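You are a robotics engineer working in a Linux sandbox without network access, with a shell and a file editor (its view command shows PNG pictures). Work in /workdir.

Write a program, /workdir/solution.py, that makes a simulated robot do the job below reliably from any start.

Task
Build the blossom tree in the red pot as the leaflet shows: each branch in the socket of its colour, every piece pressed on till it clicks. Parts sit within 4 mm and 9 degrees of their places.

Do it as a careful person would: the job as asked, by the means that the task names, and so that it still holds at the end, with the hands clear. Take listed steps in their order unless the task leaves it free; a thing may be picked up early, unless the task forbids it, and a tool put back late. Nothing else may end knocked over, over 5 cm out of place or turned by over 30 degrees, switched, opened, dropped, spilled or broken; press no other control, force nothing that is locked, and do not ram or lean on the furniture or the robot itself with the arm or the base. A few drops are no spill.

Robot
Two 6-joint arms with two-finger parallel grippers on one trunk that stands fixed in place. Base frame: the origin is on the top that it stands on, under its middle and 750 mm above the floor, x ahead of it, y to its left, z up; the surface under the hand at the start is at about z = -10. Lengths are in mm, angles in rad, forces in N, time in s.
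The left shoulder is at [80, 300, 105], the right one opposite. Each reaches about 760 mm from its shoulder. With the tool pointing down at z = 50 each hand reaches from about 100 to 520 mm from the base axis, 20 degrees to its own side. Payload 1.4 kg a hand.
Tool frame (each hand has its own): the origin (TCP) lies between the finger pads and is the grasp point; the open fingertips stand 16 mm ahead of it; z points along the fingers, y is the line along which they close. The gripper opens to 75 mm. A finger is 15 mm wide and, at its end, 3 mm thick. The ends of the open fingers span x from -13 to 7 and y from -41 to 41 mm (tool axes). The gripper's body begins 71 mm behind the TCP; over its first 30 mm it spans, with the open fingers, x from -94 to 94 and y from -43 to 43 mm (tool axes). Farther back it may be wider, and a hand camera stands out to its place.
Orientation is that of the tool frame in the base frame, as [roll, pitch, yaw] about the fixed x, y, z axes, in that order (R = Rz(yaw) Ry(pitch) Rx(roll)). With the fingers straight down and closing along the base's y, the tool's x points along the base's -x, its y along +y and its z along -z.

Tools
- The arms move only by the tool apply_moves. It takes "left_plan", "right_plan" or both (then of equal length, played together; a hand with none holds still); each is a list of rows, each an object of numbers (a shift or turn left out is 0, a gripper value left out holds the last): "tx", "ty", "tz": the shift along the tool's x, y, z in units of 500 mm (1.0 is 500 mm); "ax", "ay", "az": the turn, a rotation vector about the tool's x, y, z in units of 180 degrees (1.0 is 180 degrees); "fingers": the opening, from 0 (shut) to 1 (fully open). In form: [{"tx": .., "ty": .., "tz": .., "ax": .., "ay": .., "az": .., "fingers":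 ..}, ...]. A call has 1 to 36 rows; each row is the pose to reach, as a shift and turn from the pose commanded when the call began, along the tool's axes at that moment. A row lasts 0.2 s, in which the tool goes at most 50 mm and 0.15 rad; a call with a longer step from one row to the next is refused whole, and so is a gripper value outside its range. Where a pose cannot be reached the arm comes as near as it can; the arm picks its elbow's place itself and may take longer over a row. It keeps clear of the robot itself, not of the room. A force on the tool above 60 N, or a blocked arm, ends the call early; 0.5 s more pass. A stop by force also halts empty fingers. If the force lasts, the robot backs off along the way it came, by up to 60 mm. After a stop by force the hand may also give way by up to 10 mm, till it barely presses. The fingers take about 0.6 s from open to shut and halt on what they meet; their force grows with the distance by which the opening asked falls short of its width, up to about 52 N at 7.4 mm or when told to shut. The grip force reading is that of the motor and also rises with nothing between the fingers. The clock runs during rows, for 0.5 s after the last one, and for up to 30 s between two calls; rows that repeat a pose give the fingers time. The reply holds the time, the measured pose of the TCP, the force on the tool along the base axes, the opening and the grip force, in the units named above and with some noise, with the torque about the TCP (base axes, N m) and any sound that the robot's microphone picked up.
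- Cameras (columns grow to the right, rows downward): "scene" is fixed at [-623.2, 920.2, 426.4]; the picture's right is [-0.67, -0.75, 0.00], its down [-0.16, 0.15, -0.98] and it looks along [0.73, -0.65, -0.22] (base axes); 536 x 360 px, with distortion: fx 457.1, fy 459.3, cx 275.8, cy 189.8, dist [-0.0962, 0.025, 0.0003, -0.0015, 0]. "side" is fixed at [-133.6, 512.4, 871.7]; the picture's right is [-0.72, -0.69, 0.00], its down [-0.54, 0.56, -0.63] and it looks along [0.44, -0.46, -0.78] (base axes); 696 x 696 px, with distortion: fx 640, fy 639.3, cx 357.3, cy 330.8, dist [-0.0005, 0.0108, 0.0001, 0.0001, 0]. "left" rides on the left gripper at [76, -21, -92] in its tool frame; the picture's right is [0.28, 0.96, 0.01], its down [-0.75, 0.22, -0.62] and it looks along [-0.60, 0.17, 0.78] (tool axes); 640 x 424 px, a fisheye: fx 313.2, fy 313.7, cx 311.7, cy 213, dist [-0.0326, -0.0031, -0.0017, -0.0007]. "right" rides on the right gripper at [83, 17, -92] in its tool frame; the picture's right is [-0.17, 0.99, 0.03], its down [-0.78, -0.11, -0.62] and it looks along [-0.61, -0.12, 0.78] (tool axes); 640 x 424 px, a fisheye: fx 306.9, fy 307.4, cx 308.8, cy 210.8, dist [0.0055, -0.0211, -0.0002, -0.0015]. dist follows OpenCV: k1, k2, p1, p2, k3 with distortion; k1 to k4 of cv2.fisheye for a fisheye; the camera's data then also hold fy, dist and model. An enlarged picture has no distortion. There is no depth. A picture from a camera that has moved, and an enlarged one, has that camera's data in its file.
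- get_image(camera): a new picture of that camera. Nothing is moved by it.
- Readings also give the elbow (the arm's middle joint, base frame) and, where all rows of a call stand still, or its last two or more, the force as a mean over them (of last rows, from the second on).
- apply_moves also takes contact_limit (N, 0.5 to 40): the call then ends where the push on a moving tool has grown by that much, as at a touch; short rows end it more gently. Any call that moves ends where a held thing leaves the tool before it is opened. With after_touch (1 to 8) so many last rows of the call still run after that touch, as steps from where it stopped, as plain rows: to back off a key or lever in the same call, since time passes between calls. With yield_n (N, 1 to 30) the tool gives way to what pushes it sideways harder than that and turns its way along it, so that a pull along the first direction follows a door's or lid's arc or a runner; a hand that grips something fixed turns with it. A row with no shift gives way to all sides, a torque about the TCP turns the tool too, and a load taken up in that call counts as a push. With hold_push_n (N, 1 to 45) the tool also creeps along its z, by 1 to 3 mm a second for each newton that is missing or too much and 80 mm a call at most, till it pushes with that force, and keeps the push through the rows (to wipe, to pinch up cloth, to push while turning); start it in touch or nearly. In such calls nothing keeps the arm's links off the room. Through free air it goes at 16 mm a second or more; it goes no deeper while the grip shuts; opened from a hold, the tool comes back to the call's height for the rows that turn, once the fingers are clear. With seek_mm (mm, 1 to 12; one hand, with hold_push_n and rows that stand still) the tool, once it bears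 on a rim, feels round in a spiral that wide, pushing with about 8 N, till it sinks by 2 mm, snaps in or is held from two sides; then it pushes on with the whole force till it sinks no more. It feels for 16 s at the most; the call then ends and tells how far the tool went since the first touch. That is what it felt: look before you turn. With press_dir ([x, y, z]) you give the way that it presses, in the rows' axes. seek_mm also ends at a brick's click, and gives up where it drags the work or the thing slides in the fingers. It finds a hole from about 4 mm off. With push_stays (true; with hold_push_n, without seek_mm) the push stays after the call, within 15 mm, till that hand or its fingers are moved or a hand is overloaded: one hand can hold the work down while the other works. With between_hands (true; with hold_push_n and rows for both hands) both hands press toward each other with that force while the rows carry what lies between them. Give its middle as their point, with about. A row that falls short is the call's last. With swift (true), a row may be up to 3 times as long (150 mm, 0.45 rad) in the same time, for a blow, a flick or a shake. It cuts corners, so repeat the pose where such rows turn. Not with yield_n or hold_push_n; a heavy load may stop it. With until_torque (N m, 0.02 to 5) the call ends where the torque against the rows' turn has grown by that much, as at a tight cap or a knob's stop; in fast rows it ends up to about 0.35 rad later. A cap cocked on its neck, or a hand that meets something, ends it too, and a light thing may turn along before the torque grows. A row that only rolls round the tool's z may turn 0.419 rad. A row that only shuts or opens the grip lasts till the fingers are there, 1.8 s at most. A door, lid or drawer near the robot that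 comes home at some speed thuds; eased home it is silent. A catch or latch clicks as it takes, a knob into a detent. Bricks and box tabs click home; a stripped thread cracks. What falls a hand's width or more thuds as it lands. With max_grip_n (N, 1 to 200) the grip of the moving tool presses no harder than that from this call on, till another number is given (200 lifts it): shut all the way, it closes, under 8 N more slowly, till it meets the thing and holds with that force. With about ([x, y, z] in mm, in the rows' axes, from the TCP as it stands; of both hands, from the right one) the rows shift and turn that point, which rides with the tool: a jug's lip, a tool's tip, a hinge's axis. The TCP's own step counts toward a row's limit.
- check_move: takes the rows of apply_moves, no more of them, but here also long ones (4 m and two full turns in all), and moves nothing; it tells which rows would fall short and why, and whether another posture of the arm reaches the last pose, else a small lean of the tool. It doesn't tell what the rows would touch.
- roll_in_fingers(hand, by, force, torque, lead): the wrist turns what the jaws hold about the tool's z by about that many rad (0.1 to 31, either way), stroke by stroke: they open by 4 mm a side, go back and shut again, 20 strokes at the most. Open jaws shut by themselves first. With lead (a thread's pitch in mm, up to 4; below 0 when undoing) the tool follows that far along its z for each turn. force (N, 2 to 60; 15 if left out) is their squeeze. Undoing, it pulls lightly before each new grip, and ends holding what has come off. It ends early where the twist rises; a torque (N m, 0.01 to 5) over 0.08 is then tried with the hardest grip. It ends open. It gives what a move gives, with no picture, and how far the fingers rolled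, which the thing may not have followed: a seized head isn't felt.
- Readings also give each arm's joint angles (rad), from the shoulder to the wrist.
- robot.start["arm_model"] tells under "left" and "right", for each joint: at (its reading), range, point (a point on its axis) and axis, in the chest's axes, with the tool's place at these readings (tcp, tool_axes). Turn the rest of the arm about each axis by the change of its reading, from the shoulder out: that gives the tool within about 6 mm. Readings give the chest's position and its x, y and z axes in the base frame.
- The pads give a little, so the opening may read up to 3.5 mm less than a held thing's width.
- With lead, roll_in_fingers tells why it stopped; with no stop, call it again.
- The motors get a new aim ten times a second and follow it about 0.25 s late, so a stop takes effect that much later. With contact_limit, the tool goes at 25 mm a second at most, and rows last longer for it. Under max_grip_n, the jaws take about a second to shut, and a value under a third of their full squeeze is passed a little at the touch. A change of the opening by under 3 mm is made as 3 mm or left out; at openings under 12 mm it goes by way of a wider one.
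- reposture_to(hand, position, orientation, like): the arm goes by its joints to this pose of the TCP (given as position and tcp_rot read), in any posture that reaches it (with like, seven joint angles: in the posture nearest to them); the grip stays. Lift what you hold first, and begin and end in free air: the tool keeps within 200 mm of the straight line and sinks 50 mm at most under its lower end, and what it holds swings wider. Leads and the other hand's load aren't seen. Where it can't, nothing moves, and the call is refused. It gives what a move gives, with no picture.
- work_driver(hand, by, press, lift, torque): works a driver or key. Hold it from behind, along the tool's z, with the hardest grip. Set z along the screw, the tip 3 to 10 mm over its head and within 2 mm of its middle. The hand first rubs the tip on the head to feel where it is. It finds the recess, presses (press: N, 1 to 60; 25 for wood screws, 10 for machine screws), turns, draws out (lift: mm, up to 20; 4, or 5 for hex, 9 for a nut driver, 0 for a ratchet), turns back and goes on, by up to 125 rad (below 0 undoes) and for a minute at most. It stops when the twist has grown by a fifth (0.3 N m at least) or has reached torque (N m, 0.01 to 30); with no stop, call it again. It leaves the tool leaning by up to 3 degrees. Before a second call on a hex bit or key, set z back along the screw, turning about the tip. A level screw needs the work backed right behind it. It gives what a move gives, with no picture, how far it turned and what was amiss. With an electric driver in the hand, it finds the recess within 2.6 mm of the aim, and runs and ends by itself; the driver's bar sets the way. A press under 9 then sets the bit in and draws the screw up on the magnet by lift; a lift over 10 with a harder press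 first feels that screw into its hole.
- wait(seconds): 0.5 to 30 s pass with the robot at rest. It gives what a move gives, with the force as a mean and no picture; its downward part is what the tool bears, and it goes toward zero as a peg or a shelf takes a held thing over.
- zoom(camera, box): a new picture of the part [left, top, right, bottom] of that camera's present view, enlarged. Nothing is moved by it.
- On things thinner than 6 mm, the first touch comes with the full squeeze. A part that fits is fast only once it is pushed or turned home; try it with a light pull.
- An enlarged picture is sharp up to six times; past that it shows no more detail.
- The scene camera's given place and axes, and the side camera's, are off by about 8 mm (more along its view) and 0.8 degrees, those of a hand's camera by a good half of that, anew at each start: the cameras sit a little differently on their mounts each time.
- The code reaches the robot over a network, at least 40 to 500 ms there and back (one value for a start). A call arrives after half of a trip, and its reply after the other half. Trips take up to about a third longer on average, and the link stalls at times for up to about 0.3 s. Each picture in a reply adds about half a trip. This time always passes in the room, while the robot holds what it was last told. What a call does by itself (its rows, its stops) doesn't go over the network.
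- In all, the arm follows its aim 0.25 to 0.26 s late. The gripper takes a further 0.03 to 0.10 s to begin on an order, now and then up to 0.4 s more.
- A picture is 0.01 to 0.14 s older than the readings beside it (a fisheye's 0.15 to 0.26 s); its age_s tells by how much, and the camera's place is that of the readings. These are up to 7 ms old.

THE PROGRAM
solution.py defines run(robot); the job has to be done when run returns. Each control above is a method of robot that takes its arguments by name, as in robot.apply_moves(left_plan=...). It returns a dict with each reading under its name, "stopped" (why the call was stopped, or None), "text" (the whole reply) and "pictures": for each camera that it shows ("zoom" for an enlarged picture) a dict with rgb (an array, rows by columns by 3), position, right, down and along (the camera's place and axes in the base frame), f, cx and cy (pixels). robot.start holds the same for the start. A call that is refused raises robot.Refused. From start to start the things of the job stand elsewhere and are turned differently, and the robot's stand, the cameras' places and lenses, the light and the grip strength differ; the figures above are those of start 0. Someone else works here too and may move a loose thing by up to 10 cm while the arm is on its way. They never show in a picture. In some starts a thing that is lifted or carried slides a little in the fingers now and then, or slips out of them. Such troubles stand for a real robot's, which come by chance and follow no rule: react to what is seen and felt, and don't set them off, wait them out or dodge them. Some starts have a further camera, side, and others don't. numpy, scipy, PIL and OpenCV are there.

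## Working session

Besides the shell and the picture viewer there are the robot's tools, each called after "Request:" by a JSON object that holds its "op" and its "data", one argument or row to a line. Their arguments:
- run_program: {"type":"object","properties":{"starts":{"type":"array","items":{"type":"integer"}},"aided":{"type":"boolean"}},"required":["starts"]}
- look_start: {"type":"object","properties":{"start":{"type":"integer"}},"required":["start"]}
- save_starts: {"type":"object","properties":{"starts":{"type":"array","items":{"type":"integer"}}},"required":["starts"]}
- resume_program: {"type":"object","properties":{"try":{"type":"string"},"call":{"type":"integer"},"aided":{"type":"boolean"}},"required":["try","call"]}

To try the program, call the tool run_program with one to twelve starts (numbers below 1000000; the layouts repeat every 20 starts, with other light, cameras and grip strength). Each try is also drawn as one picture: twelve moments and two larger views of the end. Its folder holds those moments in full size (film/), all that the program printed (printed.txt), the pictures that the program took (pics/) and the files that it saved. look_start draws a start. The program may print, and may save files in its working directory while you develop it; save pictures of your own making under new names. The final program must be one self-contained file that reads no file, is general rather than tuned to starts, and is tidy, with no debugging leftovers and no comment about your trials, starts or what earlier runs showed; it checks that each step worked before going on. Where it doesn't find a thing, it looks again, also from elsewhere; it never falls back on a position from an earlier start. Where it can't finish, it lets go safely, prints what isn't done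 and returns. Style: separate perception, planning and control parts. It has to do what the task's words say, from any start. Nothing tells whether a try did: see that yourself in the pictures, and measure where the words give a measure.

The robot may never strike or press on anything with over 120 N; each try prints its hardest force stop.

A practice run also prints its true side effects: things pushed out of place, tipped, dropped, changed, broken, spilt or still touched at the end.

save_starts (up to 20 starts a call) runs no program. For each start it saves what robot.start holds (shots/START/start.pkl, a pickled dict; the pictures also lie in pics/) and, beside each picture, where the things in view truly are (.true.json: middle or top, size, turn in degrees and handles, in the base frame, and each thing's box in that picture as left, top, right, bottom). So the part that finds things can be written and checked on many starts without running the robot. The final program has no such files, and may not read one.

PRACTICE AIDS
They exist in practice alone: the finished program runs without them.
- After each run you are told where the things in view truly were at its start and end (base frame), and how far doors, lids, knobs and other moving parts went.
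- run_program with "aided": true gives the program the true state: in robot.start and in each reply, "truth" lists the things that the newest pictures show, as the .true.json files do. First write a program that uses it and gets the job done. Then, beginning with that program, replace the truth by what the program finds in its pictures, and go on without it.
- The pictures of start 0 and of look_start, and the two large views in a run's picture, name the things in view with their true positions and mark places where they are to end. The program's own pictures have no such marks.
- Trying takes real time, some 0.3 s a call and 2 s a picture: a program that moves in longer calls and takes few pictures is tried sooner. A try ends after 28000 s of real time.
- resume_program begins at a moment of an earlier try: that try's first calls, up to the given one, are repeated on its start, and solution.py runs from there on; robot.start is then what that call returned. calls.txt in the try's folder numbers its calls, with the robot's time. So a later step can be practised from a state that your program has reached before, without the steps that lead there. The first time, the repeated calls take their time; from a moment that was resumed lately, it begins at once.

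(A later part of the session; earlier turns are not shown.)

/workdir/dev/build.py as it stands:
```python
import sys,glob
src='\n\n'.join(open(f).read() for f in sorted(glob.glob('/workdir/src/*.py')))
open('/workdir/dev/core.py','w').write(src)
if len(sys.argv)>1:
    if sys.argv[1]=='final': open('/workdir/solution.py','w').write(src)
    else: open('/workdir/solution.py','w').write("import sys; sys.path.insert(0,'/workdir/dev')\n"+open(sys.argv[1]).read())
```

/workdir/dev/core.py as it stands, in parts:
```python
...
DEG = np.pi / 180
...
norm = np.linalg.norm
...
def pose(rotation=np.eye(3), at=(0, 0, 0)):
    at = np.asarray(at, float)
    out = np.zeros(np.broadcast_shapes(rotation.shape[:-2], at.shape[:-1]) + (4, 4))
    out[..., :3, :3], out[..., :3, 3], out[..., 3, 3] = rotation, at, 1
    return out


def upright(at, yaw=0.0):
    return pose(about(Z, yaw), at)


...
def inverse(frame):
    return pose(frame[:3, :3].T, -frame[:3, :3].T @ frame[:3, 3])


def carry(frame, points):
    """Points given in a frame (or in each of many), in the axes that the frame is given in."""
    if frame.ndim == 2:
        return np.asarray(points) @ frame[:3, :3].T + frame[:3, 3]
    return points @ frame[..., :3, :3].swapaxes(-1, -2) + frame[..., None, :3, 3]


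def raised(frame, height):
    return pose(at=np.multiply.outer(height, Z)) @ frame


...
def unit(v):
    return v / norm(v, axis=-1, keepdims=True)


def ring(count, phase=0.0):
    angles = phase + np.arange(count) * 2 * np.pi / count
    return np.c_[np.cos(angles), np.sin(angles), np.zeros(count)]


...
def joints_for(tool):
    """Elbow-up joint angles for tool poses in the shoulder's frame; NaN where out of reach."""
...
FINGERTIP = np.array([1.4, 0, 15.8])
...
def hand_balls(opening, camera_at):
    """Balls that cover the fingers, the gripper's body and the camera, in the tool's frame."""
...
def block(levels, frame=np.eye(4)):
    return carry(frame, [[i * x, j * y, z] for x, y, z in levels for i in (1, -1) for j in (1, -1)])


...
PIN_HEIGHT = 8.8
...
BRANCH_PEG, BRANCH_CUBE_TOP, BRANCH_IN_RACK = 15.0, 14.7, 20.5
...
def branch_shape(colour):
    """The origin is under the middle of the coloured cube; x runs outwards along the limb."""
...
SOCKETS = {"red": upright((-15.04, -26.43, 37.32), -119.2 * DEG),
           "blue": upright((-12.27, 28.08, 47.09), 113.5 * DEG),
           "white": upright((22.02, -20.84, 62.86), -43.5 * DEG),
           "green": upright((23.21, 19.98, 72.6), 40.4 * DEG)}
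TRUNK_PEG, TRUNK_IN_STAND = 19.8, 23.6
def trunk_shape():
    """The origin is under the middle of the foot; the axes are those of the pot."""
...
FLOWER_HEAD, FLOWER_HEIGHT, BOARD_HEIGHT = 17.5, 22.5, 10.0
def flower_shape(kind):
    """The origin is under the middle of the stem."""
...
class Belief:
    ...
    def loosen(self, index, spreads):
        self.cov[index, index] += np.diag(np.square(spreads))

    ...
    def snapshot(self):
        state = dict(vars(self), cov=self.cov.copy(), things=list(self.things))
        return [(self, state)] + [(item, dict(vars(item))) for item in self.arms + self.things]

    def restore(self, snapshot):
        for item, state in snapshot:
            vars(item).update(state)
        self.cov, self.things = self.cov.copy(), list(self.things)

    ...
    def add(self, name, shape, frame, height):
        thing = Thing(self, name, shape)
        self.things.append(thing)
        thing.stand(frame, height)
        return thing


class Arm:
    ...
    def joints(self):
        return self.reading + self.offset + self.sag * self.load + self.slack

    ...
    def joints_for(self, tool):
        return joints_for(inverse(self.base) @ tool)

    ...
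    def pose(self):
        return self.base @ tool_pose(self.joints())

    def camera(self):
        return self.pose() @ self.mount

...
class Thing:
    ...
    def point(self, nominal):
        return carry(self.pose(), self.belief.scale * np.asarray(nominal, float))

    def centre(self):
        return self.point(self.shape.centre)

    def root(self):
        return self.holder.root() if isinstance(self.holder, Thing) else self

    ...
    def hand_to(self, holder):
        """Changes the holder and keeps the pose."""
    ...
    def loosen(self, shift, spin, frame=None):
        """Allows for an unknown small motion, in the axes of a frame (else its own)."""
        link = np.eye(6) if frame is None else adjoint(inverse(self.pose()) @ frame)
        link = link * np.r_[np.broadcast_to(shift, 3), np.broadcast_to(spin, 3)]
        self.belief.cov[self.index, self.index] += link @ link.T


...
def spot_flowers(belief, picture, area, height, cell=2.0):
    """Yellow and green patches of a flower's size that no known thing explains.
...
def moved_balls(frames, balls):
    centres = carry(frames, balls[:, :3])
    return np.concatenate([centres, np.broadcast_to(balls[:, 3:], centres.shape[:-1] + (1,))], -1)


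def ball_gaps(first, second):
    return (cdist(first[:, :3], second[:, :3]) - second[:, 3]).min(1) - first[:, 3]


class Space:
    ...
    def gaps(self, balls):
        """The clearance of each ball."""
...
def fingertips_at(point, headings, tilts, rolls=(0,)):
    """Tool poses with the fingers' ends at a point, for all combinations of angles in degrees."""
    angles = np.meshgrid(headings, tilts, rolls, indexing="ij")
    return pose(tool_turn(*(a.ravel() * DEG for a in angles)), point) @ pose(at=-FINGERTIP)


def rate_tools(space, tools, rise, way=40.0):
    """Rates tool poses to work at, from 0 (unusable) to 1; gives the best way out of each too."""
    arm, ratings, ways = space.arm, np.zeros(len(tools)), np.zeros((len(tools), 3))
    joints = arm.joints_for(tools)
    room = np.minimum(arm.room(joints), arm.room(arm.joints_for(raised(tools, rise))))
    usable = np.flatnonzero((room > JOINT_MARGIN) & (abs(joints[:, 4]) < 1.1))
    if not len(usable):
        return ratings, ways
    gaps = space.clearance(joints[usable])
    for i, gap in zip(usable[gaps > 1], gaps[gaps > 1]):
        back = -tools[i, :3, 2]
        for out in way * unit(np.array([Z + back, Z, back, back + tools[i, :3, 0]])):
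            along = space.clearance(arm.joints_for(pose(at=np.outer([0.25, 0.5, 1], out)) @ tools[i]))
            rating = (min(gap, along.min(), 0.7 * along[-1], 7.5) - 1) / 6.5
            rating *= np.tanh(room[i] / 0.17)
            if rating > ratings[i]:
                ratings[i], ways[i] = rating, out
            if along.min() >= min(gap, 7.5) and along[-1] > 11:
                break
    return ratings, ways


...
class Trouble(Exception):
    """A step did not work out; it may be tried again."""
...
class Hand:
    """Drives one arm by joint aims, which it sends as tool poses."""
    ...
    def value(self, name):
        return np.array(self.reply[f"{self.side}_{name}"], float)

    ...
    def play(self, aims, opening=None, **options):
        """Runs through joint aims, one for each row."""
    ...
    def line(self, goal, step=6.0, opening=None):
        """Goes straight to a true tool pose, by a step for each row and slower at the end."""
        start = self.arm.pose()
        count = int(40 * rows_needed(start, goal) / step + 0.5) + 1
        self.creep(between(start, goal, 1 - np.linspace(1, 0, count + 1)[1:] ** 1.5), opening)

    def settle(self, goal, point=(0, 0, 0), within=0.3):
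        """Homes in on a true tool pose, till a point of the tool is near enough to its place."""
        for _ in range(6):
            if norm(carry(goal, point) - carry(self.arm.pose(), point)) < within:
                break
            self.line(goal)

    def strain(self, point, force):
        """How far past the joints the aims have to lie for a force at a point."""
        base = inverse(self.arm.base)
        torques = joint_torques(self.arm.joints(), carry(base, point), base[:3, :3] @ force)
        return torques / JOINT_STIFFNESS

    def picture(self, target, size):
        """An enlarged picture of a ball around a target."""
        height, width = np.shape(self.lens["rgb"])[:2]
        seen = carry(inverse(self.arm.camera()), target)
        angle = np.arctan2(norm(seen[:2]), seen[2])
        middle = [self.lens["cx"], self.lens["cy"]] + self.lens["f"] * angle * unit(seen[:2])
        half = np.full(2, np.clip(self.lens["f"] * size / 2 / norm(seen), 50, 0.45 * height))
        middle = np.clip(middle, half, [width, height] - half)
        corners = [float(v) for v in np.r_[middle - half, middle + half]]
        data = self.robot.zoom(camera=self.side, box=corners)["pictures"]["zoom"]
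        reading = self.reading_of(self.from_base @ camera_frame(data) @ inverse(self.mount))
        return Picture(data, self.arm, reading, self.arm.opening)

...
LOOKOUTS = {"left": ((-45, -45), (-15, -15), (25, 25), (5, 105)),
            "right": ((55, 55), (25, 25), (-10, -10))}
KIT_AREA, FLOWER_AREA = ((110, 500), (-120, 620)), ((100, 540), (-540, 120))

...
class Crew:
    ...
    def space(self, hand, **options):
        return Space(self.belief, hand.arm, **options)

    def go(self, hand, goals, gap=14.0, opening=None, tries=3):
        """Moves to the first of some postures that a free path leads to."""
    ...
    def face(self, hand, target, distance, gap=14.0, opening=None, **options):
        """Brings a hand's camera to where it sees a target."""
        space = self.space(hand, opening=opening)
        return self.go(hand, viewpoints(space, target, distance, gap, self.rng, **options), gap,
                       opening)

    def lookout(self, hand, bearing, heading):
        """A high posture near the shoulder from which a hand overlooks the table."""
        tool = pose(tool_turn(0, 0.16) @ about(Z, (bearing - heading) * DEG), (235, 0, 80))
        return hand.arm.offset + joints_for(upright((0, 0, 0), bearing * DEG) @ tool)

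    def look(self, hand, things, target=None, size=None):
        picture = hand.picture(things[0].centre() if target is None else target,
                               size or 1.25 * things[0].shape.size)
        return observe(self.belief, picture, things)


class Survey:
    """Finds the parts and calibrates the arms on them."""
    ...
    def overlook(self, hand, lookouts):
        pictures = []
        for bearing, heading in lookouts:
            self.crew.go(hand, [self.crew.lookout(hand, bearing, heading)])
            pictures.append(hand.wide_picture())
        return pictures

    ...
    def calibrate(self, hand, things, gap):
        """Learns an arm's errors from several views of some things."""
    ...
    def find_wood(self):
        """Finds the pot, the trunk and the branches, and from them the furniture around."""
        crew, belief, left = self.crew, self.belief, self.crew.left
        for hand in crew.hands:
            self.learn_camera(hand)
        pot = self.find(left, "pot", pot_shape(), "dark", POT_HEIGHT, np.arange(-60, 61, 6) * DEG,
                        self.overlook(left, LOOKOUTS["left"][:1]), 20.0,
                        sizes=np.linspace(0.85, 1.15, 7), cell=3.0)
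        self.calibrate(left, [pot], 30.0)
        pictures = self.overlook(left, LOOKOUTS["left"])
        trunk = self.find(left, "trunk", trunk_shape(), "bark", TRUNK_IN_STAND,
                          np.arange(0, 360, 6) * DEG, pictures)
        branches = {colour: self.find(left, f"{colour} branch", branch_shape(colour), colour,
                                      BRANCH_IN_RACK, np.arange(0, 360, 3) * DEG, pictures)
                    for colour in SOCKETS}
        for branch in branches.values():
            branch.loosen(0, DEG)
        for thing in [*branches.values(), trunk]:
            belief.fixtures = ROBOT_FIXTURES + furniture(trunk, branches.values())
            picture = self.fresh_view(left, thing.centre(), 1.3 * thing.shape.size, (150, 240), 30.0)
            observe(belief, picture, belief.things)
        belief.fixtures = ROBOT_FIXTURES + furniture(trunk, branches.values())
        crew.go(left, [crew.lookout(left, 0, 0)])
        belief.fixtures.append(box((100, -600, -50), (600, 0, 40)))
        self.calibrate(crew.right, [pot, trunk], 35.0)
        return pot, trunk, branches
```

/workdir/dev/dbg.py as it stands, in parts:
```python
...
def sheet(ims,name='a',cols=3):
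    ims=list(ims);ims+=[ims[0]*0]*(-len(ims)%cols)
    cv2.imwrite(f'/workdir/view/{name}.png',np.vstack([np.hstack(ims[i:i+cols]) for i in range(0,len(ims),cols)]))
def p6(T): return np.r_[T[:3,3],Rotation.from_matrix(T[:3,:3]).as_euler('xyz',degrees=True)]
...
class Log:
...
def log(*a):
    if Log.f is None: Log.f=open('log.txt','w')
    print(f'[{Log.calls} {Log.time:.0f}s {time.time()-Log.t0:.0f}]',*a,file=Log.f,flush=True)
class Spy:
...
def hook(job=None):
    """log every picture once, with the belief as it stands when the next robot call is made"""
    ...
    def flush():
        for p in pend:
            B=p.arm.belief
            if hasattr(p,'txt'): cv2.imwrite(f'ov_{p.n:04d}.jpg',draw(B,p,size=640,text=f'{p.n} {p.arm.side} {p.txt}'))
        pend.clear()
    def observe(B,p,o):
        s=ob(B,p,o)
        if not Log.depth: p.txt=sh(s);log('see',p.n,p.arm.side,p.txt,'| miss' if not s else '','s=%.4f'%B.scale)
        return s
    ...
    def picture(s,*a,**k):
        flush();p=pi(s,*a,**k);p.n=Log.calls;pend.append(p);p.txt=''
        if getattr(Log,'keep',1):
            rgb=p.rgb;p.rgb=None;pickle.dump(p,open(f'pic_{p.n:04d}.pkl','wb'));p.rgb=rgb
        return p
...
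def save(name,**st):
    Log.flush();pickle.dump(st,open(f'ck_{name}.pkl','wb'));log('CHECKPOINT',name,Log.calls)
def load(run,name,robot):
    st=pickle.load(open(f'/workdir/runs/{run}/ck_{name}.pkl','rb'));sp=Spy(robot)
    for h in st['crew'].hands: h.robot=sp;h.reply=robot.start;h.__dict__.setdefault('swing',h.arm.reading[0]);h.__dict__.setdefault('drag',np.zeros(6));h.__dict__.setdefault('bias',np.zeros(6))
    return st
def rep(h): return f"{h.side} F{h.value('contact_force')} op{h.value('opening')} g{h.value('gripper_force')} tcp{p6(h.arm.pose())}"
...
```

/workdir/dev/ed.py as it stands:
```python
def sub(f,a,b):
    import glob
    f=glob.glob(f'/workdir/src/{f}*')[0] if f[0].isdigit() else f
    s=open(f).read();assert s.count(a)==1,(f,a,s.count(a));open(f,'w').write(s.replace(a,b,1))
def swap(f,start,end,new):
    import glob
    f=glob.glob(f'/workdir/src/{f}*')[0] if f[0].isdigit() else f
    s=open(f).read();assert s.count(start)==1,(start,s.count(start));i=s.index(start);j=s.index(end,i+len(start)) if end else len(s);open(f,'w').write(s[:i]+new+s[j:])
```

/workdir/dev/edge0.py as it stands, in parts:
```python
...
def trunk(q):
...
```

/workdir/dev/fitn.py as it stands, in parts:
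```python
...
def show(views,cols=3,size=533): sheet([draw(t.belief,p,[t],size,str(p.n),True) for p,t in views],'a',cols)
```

View /workdir/view/a.png

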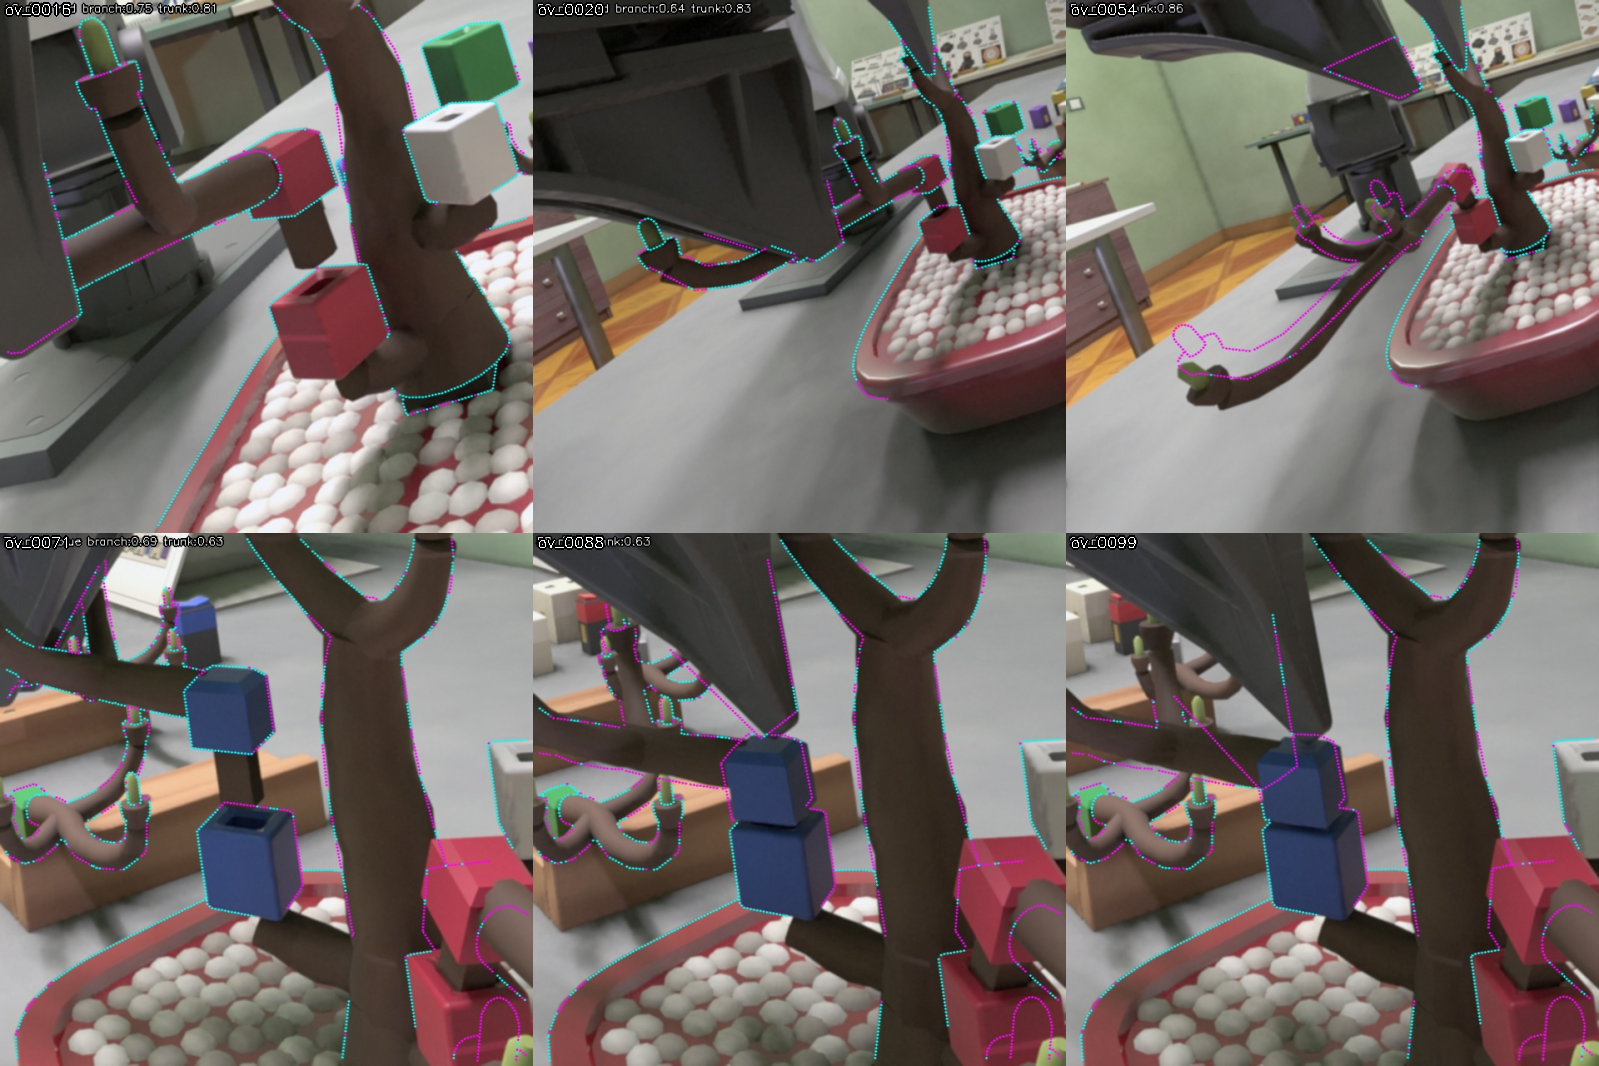

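```bash
cd /workdir/dev; cat > e3.py <<'E'
from dbg import *
def run(robot):
    hook();st=load('020_start0','two',robot);crew=st['crew'];B=crew.belief;L,R=crew.hands;pot,trunk,br=st['pot'],st['trunk'],st['br'];s=B.scale
    def sc(T): return pose(T[:3,:3],s*T[:3,3])
    c='blue';th=br[c];seat=lambda:trunk.pose()@sc(SOCKETS[c]);tg=seat()[:3,3]+8*Z
    rel=lambda:p6(inverse(seat())@th.pose())
    for x in (-2.5,):
        P=fingertips_at(s*BRANCH_CUBE_TOP*Z,range(0,360,15),(0,10,20,30,40),(-15,0,15))
        p,w=rate_tools(crew.space(L,opening=0),raised(th.pose()@P,8),10);j=(p*(-P[:,2,2])).argmax();log(p[j],p6(P[j]))
        tips=carry(P[j],FINGERTIP+block([(5.6,2.7,0)]));low=tips[tips[:,2]<tips[:,2].min()+.3].mean(0);Pj=pose(at=s*BRANCH_CUBE_TOP*Z-low+x*X)@P[j]
        crew.go(L,[L.arm.joints_for(pose(at=w[j]+6*Z)@th.pose()@Pj)],10,opening=0);crew.look(L,[th,trunk],tg,150)
        L.line(raised(th.pose()@Pj,5));L.line(th.pose()@Pj);R.picture(tg,40);L.picture(tg,50)
        A=L.aim.copy();S=L.strain(th.point((0,0,14)),-Z)
        for f in range(5,56,5):
            L.play([A+S*(f-2.5),A+S*f,A+S*f]);log(f,p6(inverse(th.pose()@Pj)@L.arm.pose()),rep(L),L.value('torque'))
            if f in (20,50): R.picture(tg,40);L.picture(tg,50)
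            if L.reply.get('heard'):break
        R.picture(tg+40*Z,220)
        L.play([A+S*x for x in np.linspace(f,0,4)]);L.line(raised(L.arm.pose(),6));L.line(pose(at=w[j])@L.arm.pose(),8)
        th.loosen(1,2*DEG);crew.look(L,[th,trunk],tg,150);log(rel());crew.look(R,[th,trunk],(tg+th.centre())/2,170);log(rel())
    Log.flush()
E
python3 build.py e3.py
```

```text
(no output)
```

Request:
{"op": "resume_program", "data": {
  "try": "020_start0",
  "call": 233
}}

```text
start 0: the program ran to its end; ended at 425 s after 23 calls; force stops 0; side effects: the hand isn't clear of bt trunk; picture: runs/021_start0/film.png
truly, at the start (base frame, mm): tree trunk middle [414.0, 143.0, 73.0], turned -88.0 degrees; red banded branch middle [276.0, 419.0, 30.0], turned -60.0 degrees; blue banded branch middle [373.0, 289.0, 30.0], turned 67.0 degrees; white banded branch middle [369.0, 429.0, 30.0], turned -136.0 degrees; green banded branch middle [280.0, 294.0, 30.0], turned 140.0 degrees; yellow blossom middle [305.0, -120.0, 11.0], turned -82.0 degrees; yellow blossom middle [405.0, -253.0, 11.0], turned -94.0 degrees; yellow blossom middle [298.0, -240.0, 11.0], turned -99.0 degrees; yellow blossom middle [371.0, -357.0, 11.0], turned -71.0 degrees; green leaf sprig middle [280.0, -304.0, 11.0], turned -97.0 degrees; yellow blossom middle [414.0, -118.0, 11.0], turned -102.0 degrees; yellow blossom middle [305.0, -185.0, 11.0], turned -88.0 degrees; green leaf sprig middle [330.0, -307.0, 11.0], turned -79.0 degrees; yellow blossom middle [342.0, -247.0, 11.0], turned -94.0 degrees; yellow blossom middle [426.0, -294.0, 11.0], turned -78.0 degrees; green leaf sprig middle [352.0, -183.0, 11.0], turned -91.0 degrees
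truly, at the end (base frame, mm): tree trunk middle [287.0, 131.0, 94.0], turned -81.0 degrees; red banded branch middle [260.0, 48.0, 52.0], turned -66.0 degrees; blue banded branch middle [238.0, 193.0, 102.0], turned -80.0 degrees; white banded branch middle [369.0, 429.0, 30.0], turned -136.0 degrees; green banded branch middle [280.0, 294.0, 30.0], turned 140.0 degrees; yellow blossom middle [305.0, -120.0, 11.0], turned -82.0 degrees; yellow blossom middle [405.0, -253.0, 11.0], turned -94.0 degrees; yellow blossom middle [298.0, -240.0, 11.0], turned -99.0 degrees; yellow blossom middle [371.0, -357.0, 11.0], turned -71.0 degrees; green leaf sprig middle [280.0, -304.0, 11.0], turned -97.0 degrees; yellow blossom middle [414.0, -118.0, 11.0], turned -102.0 degrees; yellow blossom middle [305.0, -185.0, 11.0], turned -88.0 degrees; green leaf sprig middle [330.0, -307.0, 11.0], turned -79.0 degrees; yellow blossom middle [342.0, -247.0, 11.0], turned -94.0 degrees; yellow blossom middle [426.0, -294.0, 11.0], turned -78.0 degrees; green leaf sprig middle [352.0, -183.0, 11.0], turned -91.0 degrees
```

```bash
cd /workdir/runs; sed 's/ tcp[^]]*]//; s/ s=.*//; s/  */ /g' 021_start0/log.txt | cut -c1-150; ls 021_start0/pics/*.png
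```

```text
[0 0s 125] start
[0 0s 125] 0.6486857721891418 [ 4.89 -2.92 29.56 164.08 19.29 -80.38]
[2 399s 130] see 2 left blue branch:0.83 trunk:0.88 
[7 406s 137] 5 [-0.18 -0.17 0.37 0.03 -0.08 -0.04] left F[-1.5 -0.6 4. ] op0.0 g38.5 [0.04 0.01 0.05]
[8 407s 138] 10 [ 0.04 -1.83 0.85 0.36 -0.05 -0.21] left F[0.1 0.1 9. ] op0.0 g38.0 [ 0.08 -0.01 0.04]
[9 408s 140] 15 [ 0.69 -4.06 2.34 1.01 -0.03 -0.41] left F[-0.3 -0.8 13.5] op0.0 g38.2 [ 0. -0.13 0.02]
[10 410s 141] 20 [ 0.94 -5.25 3.66 1.35 0.01 -0.56] left F[ 0.8 -0.1 16.2] op0.0 g38.4 [ 0.08 -0.02 0. ]
[13 412s 145] 25 [ 1.35 -8.1 5.17 1.86 0.01 -0.7 ] left F[ 0.8 -0.7 19.5] op0.0 g38.9 [ 0.08 -0.09 0.02]
[14 413s 147] 30 [ 0.63 -8.66 6.2 2.1 -0.31 -0.69] left F[ 1.2 -0.7 24.1] op0.0 g38.7 [-0.03 -0.07 0. ]
[15 415s 149] 35 [ 0.81 -9.64 6.65 2.19 -0.25 -0.88] left F[-0.9 -1.2 29.2] op0.0 g38.4 [-0.11 -0.24 0.07]
[16 416s 150] 40 [ 0.56 -10.43 7.44 2.34 -0.41 -0.8 ] left F[-1.4 -1. 32.3] op0.0 g38.6 [-0.19 -0.28 0.05]
[17 417s 152] REPLY {'heard': 'snap'}
[17 417s 152] 45 [ 1.18 -11.43 8.16 2.48 -0.28 -0.86] left F[-0.4 -0.3 36.8] op0.0 g38.1 [-0.27 -0.64 0.02]
[22 424s 159] see 22 left blue branch:0.83 trunk:0.85 
[22 424s 159] [ 0.33 -0.61 1.19 -0.22 -0.13 1.18]
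[23 424s 160] see 23 right blue branch:0.79 trunk:0.79 
[23 424s 160] [ 0.22 -0.17 0.65 -0.16 -0.16 1.22]
021_start0/pics/274_zoom.png
021_start0/pics/276_zoom.png
021_start0/pics/279_zoom.png
021_start0/pics/280_zoom.png
021_start0/pics/286_zoom.png
021_start0/pics/287_zoom.png
021_start0/pics/293_zoom.png
021_start0/pics/297_zoom.png
021_start0/pics/298_zoom.png
```

```bash
cd /workdir/dev; rm -f ../view/a.png; python3 - <<'E'
import cv2,numpy as np
from dbg import sheet
ims=[cv2.resize((255*(cv2.imread(f'/workdir/runs/021_start0/pics/{n}_zoom.png')[::-1,::-1]/255)**.6).astype(np.uint8),(400,400)) for n in (276,279,286,293,274,280,287,298)]
sheet(ims,cols=4)
E
```

```text
(no output)
```

View /workdir/view/a.png

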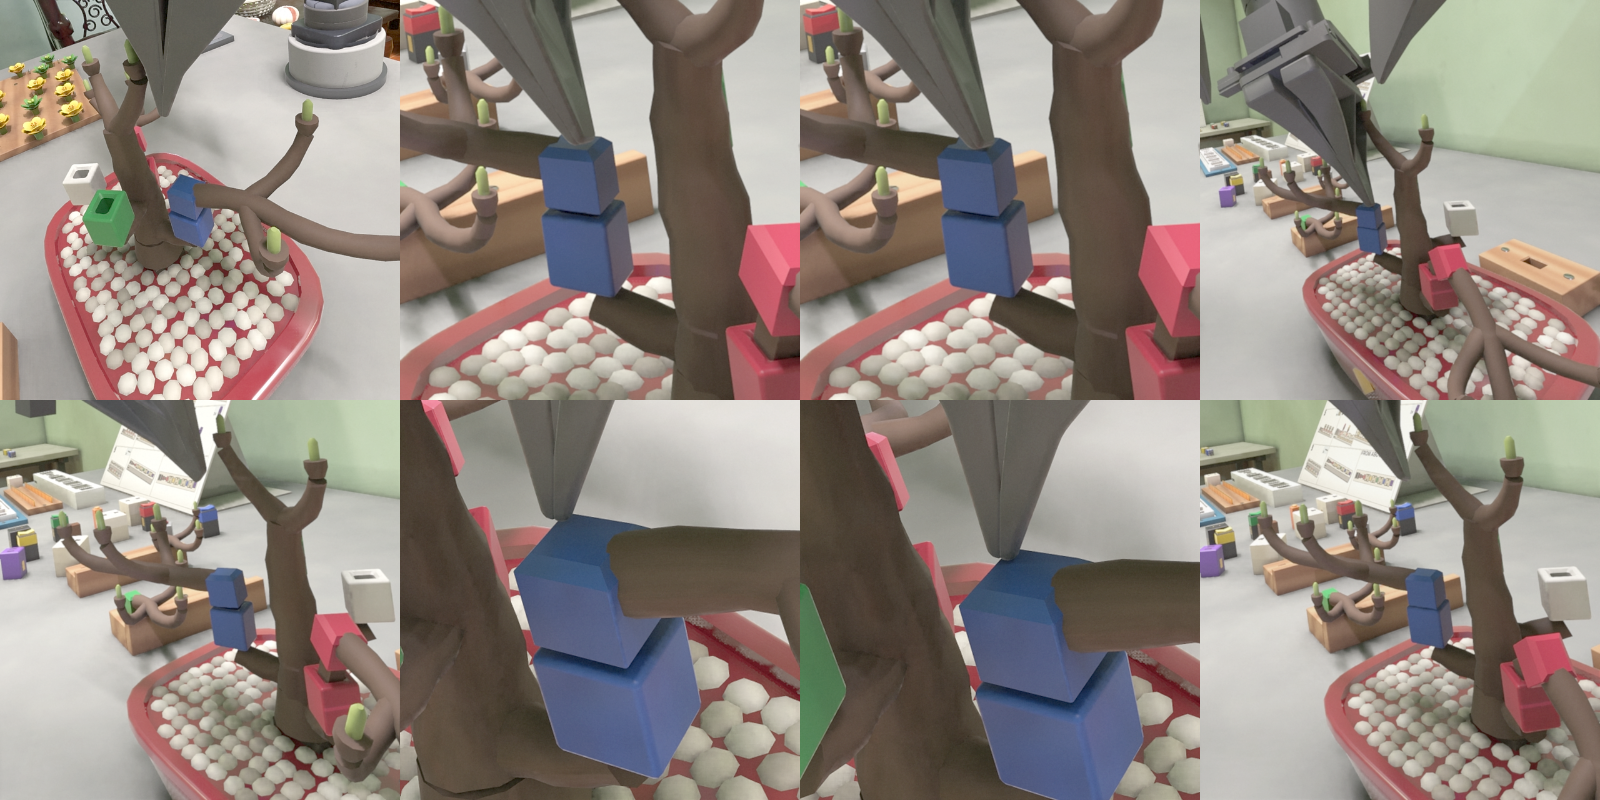

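```bash
cd /workdir/dev; python3 - <<'E'
from ed import *
sub('40','''def rate_tools(''','''def fingertips_on(point):
    """Tool poses in which the lowest corner of the shut fingers rests on a point."""
    tools = fingertips_at((0, 0, 0), range(0, 360, 15), (10, 20, 30, 40), (-15, 0, 15))
    corners = carry(tools, FINGERTIP + block([(3.8, 0.9, -1.8)]))
    lowest = corners[np.arange(len(tools)), corners[..., 2].argmin(1)]
    return pose(at=point - lowest + 1.8 * Z) @ tools


def rate_tools(''')
swap('50','    def settle(','    def strain(','''    def settle(self, goal, point, within=0.4):
        """Homes in on a true tool pose, till a point of the tool is right above or below its place."""
        for _ in range(6):
            miss = carry(goal, point) - carry(self.arm.pose(), point)
            if norm(miss[:2]) < within and abs(miss[2]) < 1.2:
                break
            self.line(goal)

    def grip(self, opening, force=200):
        self.play([self.aim], opening, max_grip_n=force)

''')
sub('50','''    def picture(self''','''    def press(self, point, forces, stir=0.15):
        """Pushes down at a point, harder and harder till there is a click; tells if there was.

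        The push leans round in a narrow cone, which frees a peg that jams in its socket.
        """
        rest, per_newton = self.aim, np.array([self.strain(point, axis) for axis in (X, Y, Z)])
        cone = stir * np.sin(np.linspace(0, np.pi, 18))[:, None] * np.tile(ring(6), (3, 1)) - Z
        self.heard, last = "", 0.0
        for force in forces:
            pushes = np.vstack([np.outer(np.linspace(last, force, 4)[1:], -Z), force * cone])
            self.play(rest + pushes @ per_newton)
            last = force
            if self.clicked():
                break
        self.play(rest - np.outer(np.linspace(last, 0, 6)[1:], per_newton[2]))
        return self.clicked()

    def clicked(self):
        return "snap" in self.heard or "click" in self.heard

    def picture(self''')
sub('60','''    def look(self, hand''','''    def other(self, hand):
        return self.left if hand is self.right else self.right

    def park(self, hand):
        goal = self.lookout(hand, *PARKED[hand.side])
        if norm(goal - hand.arm.joints()) > 0.1 and not self.go(hand, [goal]):
            raise Trouble(f"the {hand.side} hand has no free way back")

    def reach(self, hand, tool, gap=12.0, opening=None):
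        if not self.go(hand, [hand.arm.joints_for(tool)], gap, opening):
            raise Trouble(f"the {hand.side} hand has no free way")

    def look(self, hand''')
sub('60','KIT_AREA, FLOWER_AREA =','PARKED = {"left": (25, 25), "right": (-10, -10)}\nKIT_AREA, FLOWER_AREA =')
sub('60','''        self.calibrate(crew.right, [pot, trunk], 35.0)
        return pot, trunk, branches''','''        self.calibrate(crew.right, [pot, trunk], 35.0)
        belief.fixtures.pop()
        return pot, trunk, branches

    def find_flowers(self, hand, wanted):
        """Adds as many flowers of each kind as are wanted, or as several looks show."""
        belief, found = self.belief, []
        for aside in (0, 12, -12):
            pictures = self.overlook(hand, np.add(LOOKOUTS[hand.side], aside))
            height = belief.scale * (BOARD_HEIGHT + FLOWER_HEAD)
            spots = [spot for picture in pictures
                     for spot in spot_flowers(belief, picture, FLOWER_AREA, height)]
            for score, kind, place in sorted(spots, key=lambda spot: -spot[0]):
                free = self.crew.space(hand).gaps(np.array([[*place, 10]]))[0] > 0
                if free and score > 0.34 and sum(f.name == kind for f in found) < wanted[kind]:
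                    found.append(belief.add(kind, flower_shape(kind), upright(place), BOARD_HEIGHT))
            if len(found) == sum(wanted.values()):
                break
        return found''')
E
cat > ../src/70_fitting.py <<'E'
class Part:
    """A place on the tree, the thing that goes there, and how that is handled."""

    def __init__(self, name, thing, holder, seat):
        self.name, self.thing, self.holder, self.nominal_seat = name, thing, holder, seat
        self.belief, self.clicked = holder.belief, False

    def seat(self):
        return self.holder.pose() @ pose(self.nominal_seat[:3, :3],
                                         self.belief.scale * self.nominal_seat[:3, 3])

    def offset(self):
        return inverse(self.seat()) @ self.thing.pose()

    def height(self):
        return self.offset()[2, 3]

    def tool_at(self, height):
        """Where the hand that holds the thing has to be for it to hover over its seat."""
        return self.seat() @ pose(at=height * Z) @ inverse(self.thing.local)


class TrunkPart(Part):
    depth, nose, turns = TRUNK_PEG, -TRUNK_PEG * Z, (0,)
    opening, width, squeeze = 31, 15.3, 200
    held_forces, top, forces = (14, 20, 27, 35, 45), None, ()

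    def grips(self):
        return fingertips_at(self.belief.scale * np.array([-2, -3, 88]), (-90, 90), range(0, 41, 8))


class BranchPart(Part):
    depth, nose, turns = BRANCH_PEG, -BRANCH_PEG * Z, (0,)
    opening, width, squeeze = 17, 9.0, 200
    held_forces, top, forces = (), BRANCH_CUBE_TOP * Z, (10, 14, 20, 27, 35, 45, 55)

    def grips(self):
        """Across the limb beyond the fork, where the shut fingers miss the twigs."""
        scale, balls = self.belief.scale, self.thing.shape.balls
        tools = np.concatenate([
            fingertips_at(scale * np.array([share * balls[:, 0].max(), -3.2, 13.4]), (0, 180),
                          range(-15, 41, 5), (-8, 0, 8)) for share in (0.6, 0.65, 0.7)])
        tools = tools @ pose(at=7 * Z)
        fingers = moved_balls(tools, hand_balls(scale * self.width, np.zeros(3) - 200 * Z))
        twigs = scale * balls[balls[:, 2] > 25]
        return tools[[ball_gaps(twigs, shut).min() > -0.5 for shut in fingers]]


class FlowerPart(Part):
    depth, nose, turns = PIN_HEIGHT, np.zeros(3), range(0, 360, 15)
    opening, width, squeeze = 44, 28.0, 10
    held_forces, top, forces = (4, 6, 8, 11), 19 * Z, (4, 6, 8, 11, 15)

    def grips(self):
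        return fingertips_at(self.belief.scale * 16 * Z, self.turns, (15, 25, 35)) @ pose(at=7 * Z)


class Fitter:
    """Picks up parts, puts them on their seats and presses them home."""

    def __init__(self, crew):
        self.crew, self.belief = crew, crew.belief

    def rate_grips(self, hand, part):
        """The best grip for both picking and placing: its rating, the grip, and the way to it."""
        thing, grips, idle = part.thing, part.grips(), [self.crew.other(hand)]
        picking, ways = rate_tools(self.crew.space(hand, opening=part.opening, ignore=idle),
                                   thing.pose() @ grips, part.depth + 6)
        before = self.belief.snapshot()
        thing.holder, thing.local = None, part.seat()
        placing, _ = rate_tools(self.crew.space(hand, opening=part.opening, ignore=idle),
                                thing.pose() @ grips, part.depth + 6)
        self.belief.restore(before)
        ratings = picking * np.tile(placing.reshape(len(part.turns), -1).max(0), len(part.turns))
        best = ratings.argmax()
        return ratings[best], grips[best], ways[best]

    def see(self, hand, part, shift, spin):
        """Looks at a part's thing, which may have moved a little; tells whether it is there."""
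        thing = part.thing
        thing.loosen(shift, spin, hand.arm.pose() if thing.holder is hand.arm else None)
        picture = hand.picture(thing.centre(), 1.25 * thing.shape.size + 20)
        return thing in observe(self.belief, picture, [thing])

    def pick(self, hand, part):
        thing, arm = part.thing, hand.arm
        rating, grip, way = self.rate_grips(hand, part)
        if rating <= 0:
            raise Trouble(f"there is no room to grip the {thing.name}")
        self.crew.park(self.crew.other(hand))
        self.crew.reach(hand, pose(at=way) @ thing.pose() @ grip, opening=part.opening)
        for share in (0.4, 0.0):
            if not self.see(hand, part, [0.5, 0.5, 0.2], 0.5 * DEG):
                raise Trouble(f"the {thing.name} is not where it was")
            hand.line(pose(at=share * way) @ thing.pose() @ grip)
        hand.settle(thing.pose() @ grip, FINGERTIP, 1.0)
        hand.grip(0, part.squeeze)
        if abs(arm.opening - self.belief.scale * part.width) > 6:
            raise Trouble(f"the fingers missed the {thing.name}")
        thing.hand_to(arm)
        hand.line(raised(arm.pose(), part.depth + 8))
        if not self.see(hand, part, 1.0, 3 * DEG):
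            raise Trouble(f"the {thing.name} is not in the hand")

    def watch(self, hands, part):
        """Measures a thing against its seat."""
        thing, seat = part.thing, part.seat()[:3, 3]
        tree = [t for t in self.belief.things if t.root() is part.holder.root() and t is not thing]
        for hand in hands:
            shares = self.crew.look(hand, [thing] + tree, (seat + thing.centre()) / 2,
                                    thing.shape.size + 50)
        return shares

    def bring(self, hand, part):
        """Carries a thing to above its seat and brings the other hand's camera to watch it."""
        crew, thing, helper = self.crew, part.thing, self.crew.other(hand)
        turned = upright((0, 0, 0), np.array(part.turns) * DEG)
        before, held = self.belief.snapshot(), inverse(thing.local)
        thing.holder, thing.local = None, part.seat()
        ratings, ways = rate_tools(crew.space(hand, opening=part.opening),
                                   part.seat() @ turned @ held, part.depth + 6)
        self.belief.restore(before)
        bends = norm(hand.arm.joints_for(part.seat() @ turned @ held)[:, 4:], axis=1)
        best = np.argmax(ratings * (1 - 0.1 * np.nan_to_num(bends)))
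        part.nominal_seat = part.nominal_seat @ turned[best]
        crew.reach(hand, part.tool_at(part.depth + 8), 10.0)
        target = part.seat()[:3, 3] + part.depth * Z
        own = unit(target - hand.arm.camera()[:3, 3])
        crew.face(helper, target, (140, 260), cost=lambda joints, directions: (
            abs(directions @ own) + 0.15 * norm(joints - helper.arm.joints(), axis=1)))
        return ways[best] if ratings[best] > 0 else 40 * Z

    def insert(self, hand, part):
        thing, depth = part.thing, self.belief.scale * part.depth
        hands = [hand, self.crew.other(hand)]
        thing.loosen(0.7, 1.5 * DEG, hand.arm.pose())
        self.watch(hands, part)
        for _ in range(6):
            hand.line(part.tool_at(depth + 2.5))
            thing.loosen(0.2, 0.5 * DEG, hand.arm.pose())
            self.watch(hands, part)
            hand.settle(part.tool_at(depth + 2), carry(thing.local, self.belief.scale * part.nose))
            hand.line(part.tool_at(depth - 6), 2.0)
            if part.height() < depth - 3.2:
                hand.line(part.tool_at(0.5), 3.0)
                if part.height() < 4:
                    return
        raise Trouble(f"the {part.name} does not go on")

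    def release(self, hand, part, way):
        part.thing.hand_to(part.holder)
        hand.grip(part.opening)
        hand.line(pose(at=way) @ hand.arm.pose(), 8.0)
        part.thing.loosen(1.0, 2 * DEG)
        self.watch([hand, self.crew.other(hand)], part)

    def push_home(self, hand, part):
        """Presses a thing on with the shut fingers."""
        crew, thing = self.crew, part.thing
        tools = fingertips_on(self.belief.scale * part.top)
        ratings, ways = rate_tools(crew.space(hand, opening=0), raised(part.seat() @ tools, 8), 10)
        best = np.argmax(-ratings * tools[:, 2, 2])

        def tool():
            return pose(at=thing.point(part.top) - carry(part.seat(), self.belief.scale * part.top)
                        ) @ part.seat() @ tools[best]

        crew.reach(hand, pose(at=ways[best] + 5 * Z) @ tool(), 10.0, opening=0)
        hand.line(raised(tool(), 6))
        self.watch([hand], part)
        hand.settle(raised(tool(), 2.5), FINGERTIP)
        hand.line(raised(tool(), -0.5), 2.0)
        part.clicked = hand.press(thing.point(part.top), part.forces)
        hand.line(raised(tool(), 6))
        hand.line(pose(at=ways[best]) @ hand.arm.pose(), 8.0)
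        thing.loosen(1.0, 2 * DEG)
        self.watch([hand, crew.other(hand)], part)

    def fit(self, hand, part):
        self.pick(hand, part)
        way = self.bring(hand, part)
        hand.heard = ""
        self.insert(hand, part)
        part.clicked = hand.clicked() or (part.held_forces
                                          and hand.press(part.seat()[:3, 3], part.held_forces))
        self.release(hand, part, way)
        if not part.clicked and part.forces:
            self.push_home(hand, part)
E
cat >> dbg.py <<'E'
def trace():
    import functools
    def wrap(cls,name,post=None):
        f=getattr(cls,name)
        @functools.wraps(f)
        def g(s,*a,**k):
            for x in a:
                if isinstance(x,Part): Log.part=x
            try: r=f(s,*a,**k)
            except Trouble as t: log('TROUBLE in',name,t);raise
            if post: log(name,post(s,a,k,r))
            return r
        setattr(cls,name,g)
    def off():
        p=getattr(Log,'part',None)
        if p is None or p.thing is None: return ''
        o=p6(p.offset());return f'off{o.round(1)}' if norm(o[:3])<40 else ''
    def st(h): return f"{h.side[0]} F{h.value('contact_force').round().astype(int)} op{h.value('opening')} g{h.value('gripper_force'):.0f} {off()}"
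    wrap(Hand,'line',lambda s,a,k,r:f'e{(s.arm.pose()-a[0])[:3,3].round(1)} {st(s)}')
    wrap(Hand,'grip',lambda s,a,k,r:st(s))
    pl=Hand.play
    def play(s,aims,*a,**k):
        pl(s,aims,*a,**k)
        if __import__('sys')._getframe(1).f_code.co_name=='press': log(' push',st(s))
    Hand.play=play
    wrap(Fitter,'rate_grips',lambda s,a,k,r:f'{a[0].side} {a[1].name} {r[0]:.2f} {p6(r[1]).round()} {r[2].round()}')
    wrap(Fitter,'watch',lambda s,a,k,r:off())
    for n in ('pick','bring','insert','release','push_home'): wrap(Fitter,n,lambda s,a,k,r:f'DONE {a[1].name} {off()} clicked={a[1].clicked} local{p6(a[1].thing.local).round(1)}')
E
cat > e2.py <<'E'
from dbg import *
def run(robot):
    hook();trace();st=load('018_start0','planted',robot);crew=st['crew'];B=crew.belief;L,R=crew.hands;pot,trunk,br=st['pot'],st['trunk'],st['br'];s=B.scale
    trunk.shape=trunk_shape();B.fixtures.pop()
    for c in br: br[c].shape=branch_shape(c)
    F=Fitter(crew);crew.park(L);st['fl']=Survey(crew).find_flowers(R,dict(blossom=10,sprig=4));log(len(st['fl']))
    for c in ('blue','red','green','white'): F.fit(L,BranchPart(c,br[c],trunk,SOCKETS[c]))
    crew.park(L);crew.park(R)
    save('four',**st);log('end')
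E
python3 build.py e2.py
cat > lg.sh <<'E'
#!/bin/bash
sed 's/ tcp[^]]*]//; s/ s=.*//; s/  */ /g; s/\[ /[/g; s/ branch//g; s/^\[\([0-9]*\) [^]]*\]/\1/; s/:0\./:/g' /workdir/runs/$1/log.txt | cut -c1-${2:-130}
E
chmod +x lg.sh
```

```text
(no output)
```

Request:
{"op": "resume_program", "data": {
  "try": "018_start0",
  "call": 129
}}

```text
start 0: the program crashed; ended at 318 s after 44 calls; force stops 0; side effects: the hand isn't clear of bt trunk; picture: runs/022_start0/film.png
truly, at the start (base frame, mm): tree trunk middle [414.0, 143.0, 73.0], turned -88.0 degrees; red banded branch middle [276.0, 419.0, 30.0], turned -60.0 degrees; blue banded branch middle [373.0, 289.0, 30.0], turned 67.0 degrees; white banded branch middle [369.0, 429.0, 30.0], turned -136.0 degrees; green banded branch middle [280.0, 294.0, 30.0], turned 140.0 degrees; yellow blossom middle [305.0, -120.0, 11.0], turned -82.0 degrees; yellow blossom middle [405.0, -253.0, 11.0], turned -94.0 degrees; yellow blossom middle [298.0, -240.0, 11.0], turned -99.0 degrees; yellow blossom middle [371.0, -357.0, 11.0], turned -71.0 degrees; green leaf sprig middle [280.0, -304.0, 11.0], turned -97.0 degrees; yellow blossom middle [414.0, -118.0, 11.0], turned -102.0 degrees; yellow blossom middle [305.0, -185.0, 11.0], turned -88.0 degrees; green leaf sprig middle [330.0, -307.0, 11.0], turned -79.0 degrees; yellow blossom middle [342.0, -247.0, 11.0], turned -94.0 degrees; yellow blossom middle [426.0, -294.0, 11.0], turned -78.0 degrees; green leaf sprig middle [352.0, -183.0, 11.0], turned -91.0 degrees
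truly, at the end (base frame, mm): tree trunk middle [287.0, 131.0, 94.0], turned -80.0 degrees; red banded branch middle [276.0, 419.0, 30.0], turned -60.0 degrees; blue banded branch middle [237.0, 193.0, 102.0], turned -80.0 degrees; white banded branch middle [369.0, 429.0, 30.0], turned -136.0 degrees; green banded branch middle [280.0, 294.0, 30.0], turned 140.0 degrees; yellow blossom middle [305.0, -120.0, 11.0], turned -82.0 degrees; yellow blossom middle [405.0, -253.0, 11.0], turned -94.0 degrees; yellow blossom middle [298.0, -240.0, 11.0], turned -99.0 degrees; yellow blossom middle [371.0, -357.0, 11.0], turned -71.0 degrees; green leaf sprig middle [280.0, -304.0, 11.0], turned -97.0 degrees; yellow blossom middle [414.0, -118.0, 11.0], turned -102.0 degrees; yellow blossom middle [305.0, -185.0, 11.0], turned -88.0 degrees; green leaf sprig middle [330.0, -307.0, 11.0], turned -79.0 degrees; yellow blossom middle [342.0, -247.0, 11.0], turned -94.0 degrees; yellow blossom middle [426.0, -294.0, 11.0], turned -78.0 degrees; green leaf sprig middle [352.0, -183.0, 11.0], turned -91.0 degrees
Traceback (most recent call last):
  File "solution.py", line 8, in run
    for c in ('blue','red','green','white'): F.fit(L,BranchPart(c,br[c],trunk,SOCKETS[c]))
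                                             ~~~~~^^^^^^^^^^^^^^^^^^^^^^^^^^^^^^^^^^^^^^^^
  File "/workdir/dev/core.py", line 1682, in fit
    self.pick(hand, part)
    ~~~~~~~~~^^^^^^^^^^^^
  File "/workdir/dev/dbg.py", line 86, in g
    try: r=f(s,*a,**k)
           ~^^^^^^^^^^
  File "/workdir/dev/core.py", line 1591, in pick
    raise Trouble(f"there is no room to grip the {thing.name}")
core.Trouble: there is no room to grip the red branch
```

```bash
cd /workdir/dev; ./lg.sh 022_start0 | grep -v " see "
```

```text
0 start
7 14
7 rate_grips left blue 0.15 [63. -3. 22. 180. 10. -0.] [0. -4. 40.]
10 line e[-0.2 -1.5 -0.8] l F[0 0 2] op17.3 g0 
12 line e[-0.5 0.3 0. ] l F[0 0 0] op17.3 g0 
13 grip l F[-1 -1 0] op9.4 g52 
14 line e[0.2 -0.1 -1.1] l F[0 -1 -1] op9.2 g52 
15 pick DONE blue clicked=False local[-57.8 -4.9 32.2 -180. 10.2 2.4]
18 bring DONE blue off[1.6 -1.9 24.2 -0. 0. 0.7] clicked=False local[-57.8 -4.9 32.2 -180. 10.2 2.4]
20 watch off[1.3 -4.8 24.2 -1.3 0. 2.7]
21 line e[-0.1 -0.2 0.1] l F[-1 1 0] op9.1 g52 off[-0.1 0.1 17.7 -0.3 0.1 0. ]
23 watch off[0.2 0.3 17.7 -0.3 0.1 -0. ]
24 line e[0.3 -0.1 0.5] l F[-1 0 1] op9.1 g52 off[-0.2 0.1 9.3 -0. -0.2 -0.2]
25 line e[-0.2 -0.5 1.6] l F[2 -1 1] op9.1 g52 off[-0.3 0.6 2.2 0.2 0.1 -0.1]
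25 insert DONE blue off[-0.3 0.6 2.2 0.2 0.1 -0.1] clicked=False local[-58.5 -2.4 32.4 178.5 10.2 0.5]
26 grip l F[2 0 1] op17.2 g0 off[-0.3 0.6 2.2 0.2 0.1 -0.1]
27 line e[0.3 0.1 -1.7] l F[-1 0 -1] op17.2 g0 off[-0.3 0.6 2.2 0.2 0.1 -0.1]
29 watch off[0.7 0.1 1.9 -0.9 3. 1.1]
29 release DONE blue off[0.7 0.1 1.9 -0.9 3. 1.1] clicked=() local[-12.7 28.7 49.1 -0.9 3. 114.6]
31 line e[-0.2 -0.1 1.8] l F[0 0 0] op0.0 g39 off[0.7 0.1 1.9 -0.9 3. 1.1]
32 watch off[0.6 0.1 1.9 -0.9 3. 1.1]
33 line e[-0.4 0. -0.4] l F[0 1 1] op0.0 g38 off[0.6 0.1 1.9 -0.9 3. 1.1]
34 line e[1.3 -1. 2.1] l F[0 1 2] op0.0 g39 off[0.6 0.1 1.9 -0.9 3. 1.1]
35 push l F[-1 1 10] op0.0 g39 off[0.6 0.1 1.9 -0.9 3. 1.1]
36 push l F[-2 0 12] op0.0 g39 off[0.6 0.1 1.9 -0.9 3. 1.1]
37 push l F[-2 -1 19] op0.0 g39 off[0.6 0.1 1.9 -0.9 3. 1.1]
38 push l F[0 2 24] op0.0 g39 off[0.6 0.1 1.9 -0.9 3. 1.1]
39 REPLY {'heard': 'snap'}
39 push l F[0 1 30] op0.0 g39 off[0.6 0.1 1.9 -0.9 3. 1.1]
40 push l F[0 2 4] op0.0 g39 off[0.6 0.1 1.9 -0.9 3. 1.1]
41 line e[-0.8 0.9 -2.5] l F[-1 0 -1] op0.0 g39 off[0.6 0.1 1.9 -0.9 3. 1.1]
42 line e[0.5 -0.8 -0.9] l F[-2 -1 1] op0.0 g40 off[0.6 0.1 1.9 -0.9 3. 1.1]
44 watch off[0.1 -0. 0.6 -0.1 -0.2 1.1]
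44 push_home DONE blue off[0.1 -0. 0.6 -0.1 -0.2 1.1] clicked=True local[-12.3 28.3 47.9 -0.1 -0.2 114.6]
44 rate_grips left red 0.00 [63. -2. 22. -172. -5. 179.] [3. -2. 40.]
44 TROUBLE in pick there is no room to grip the red
```

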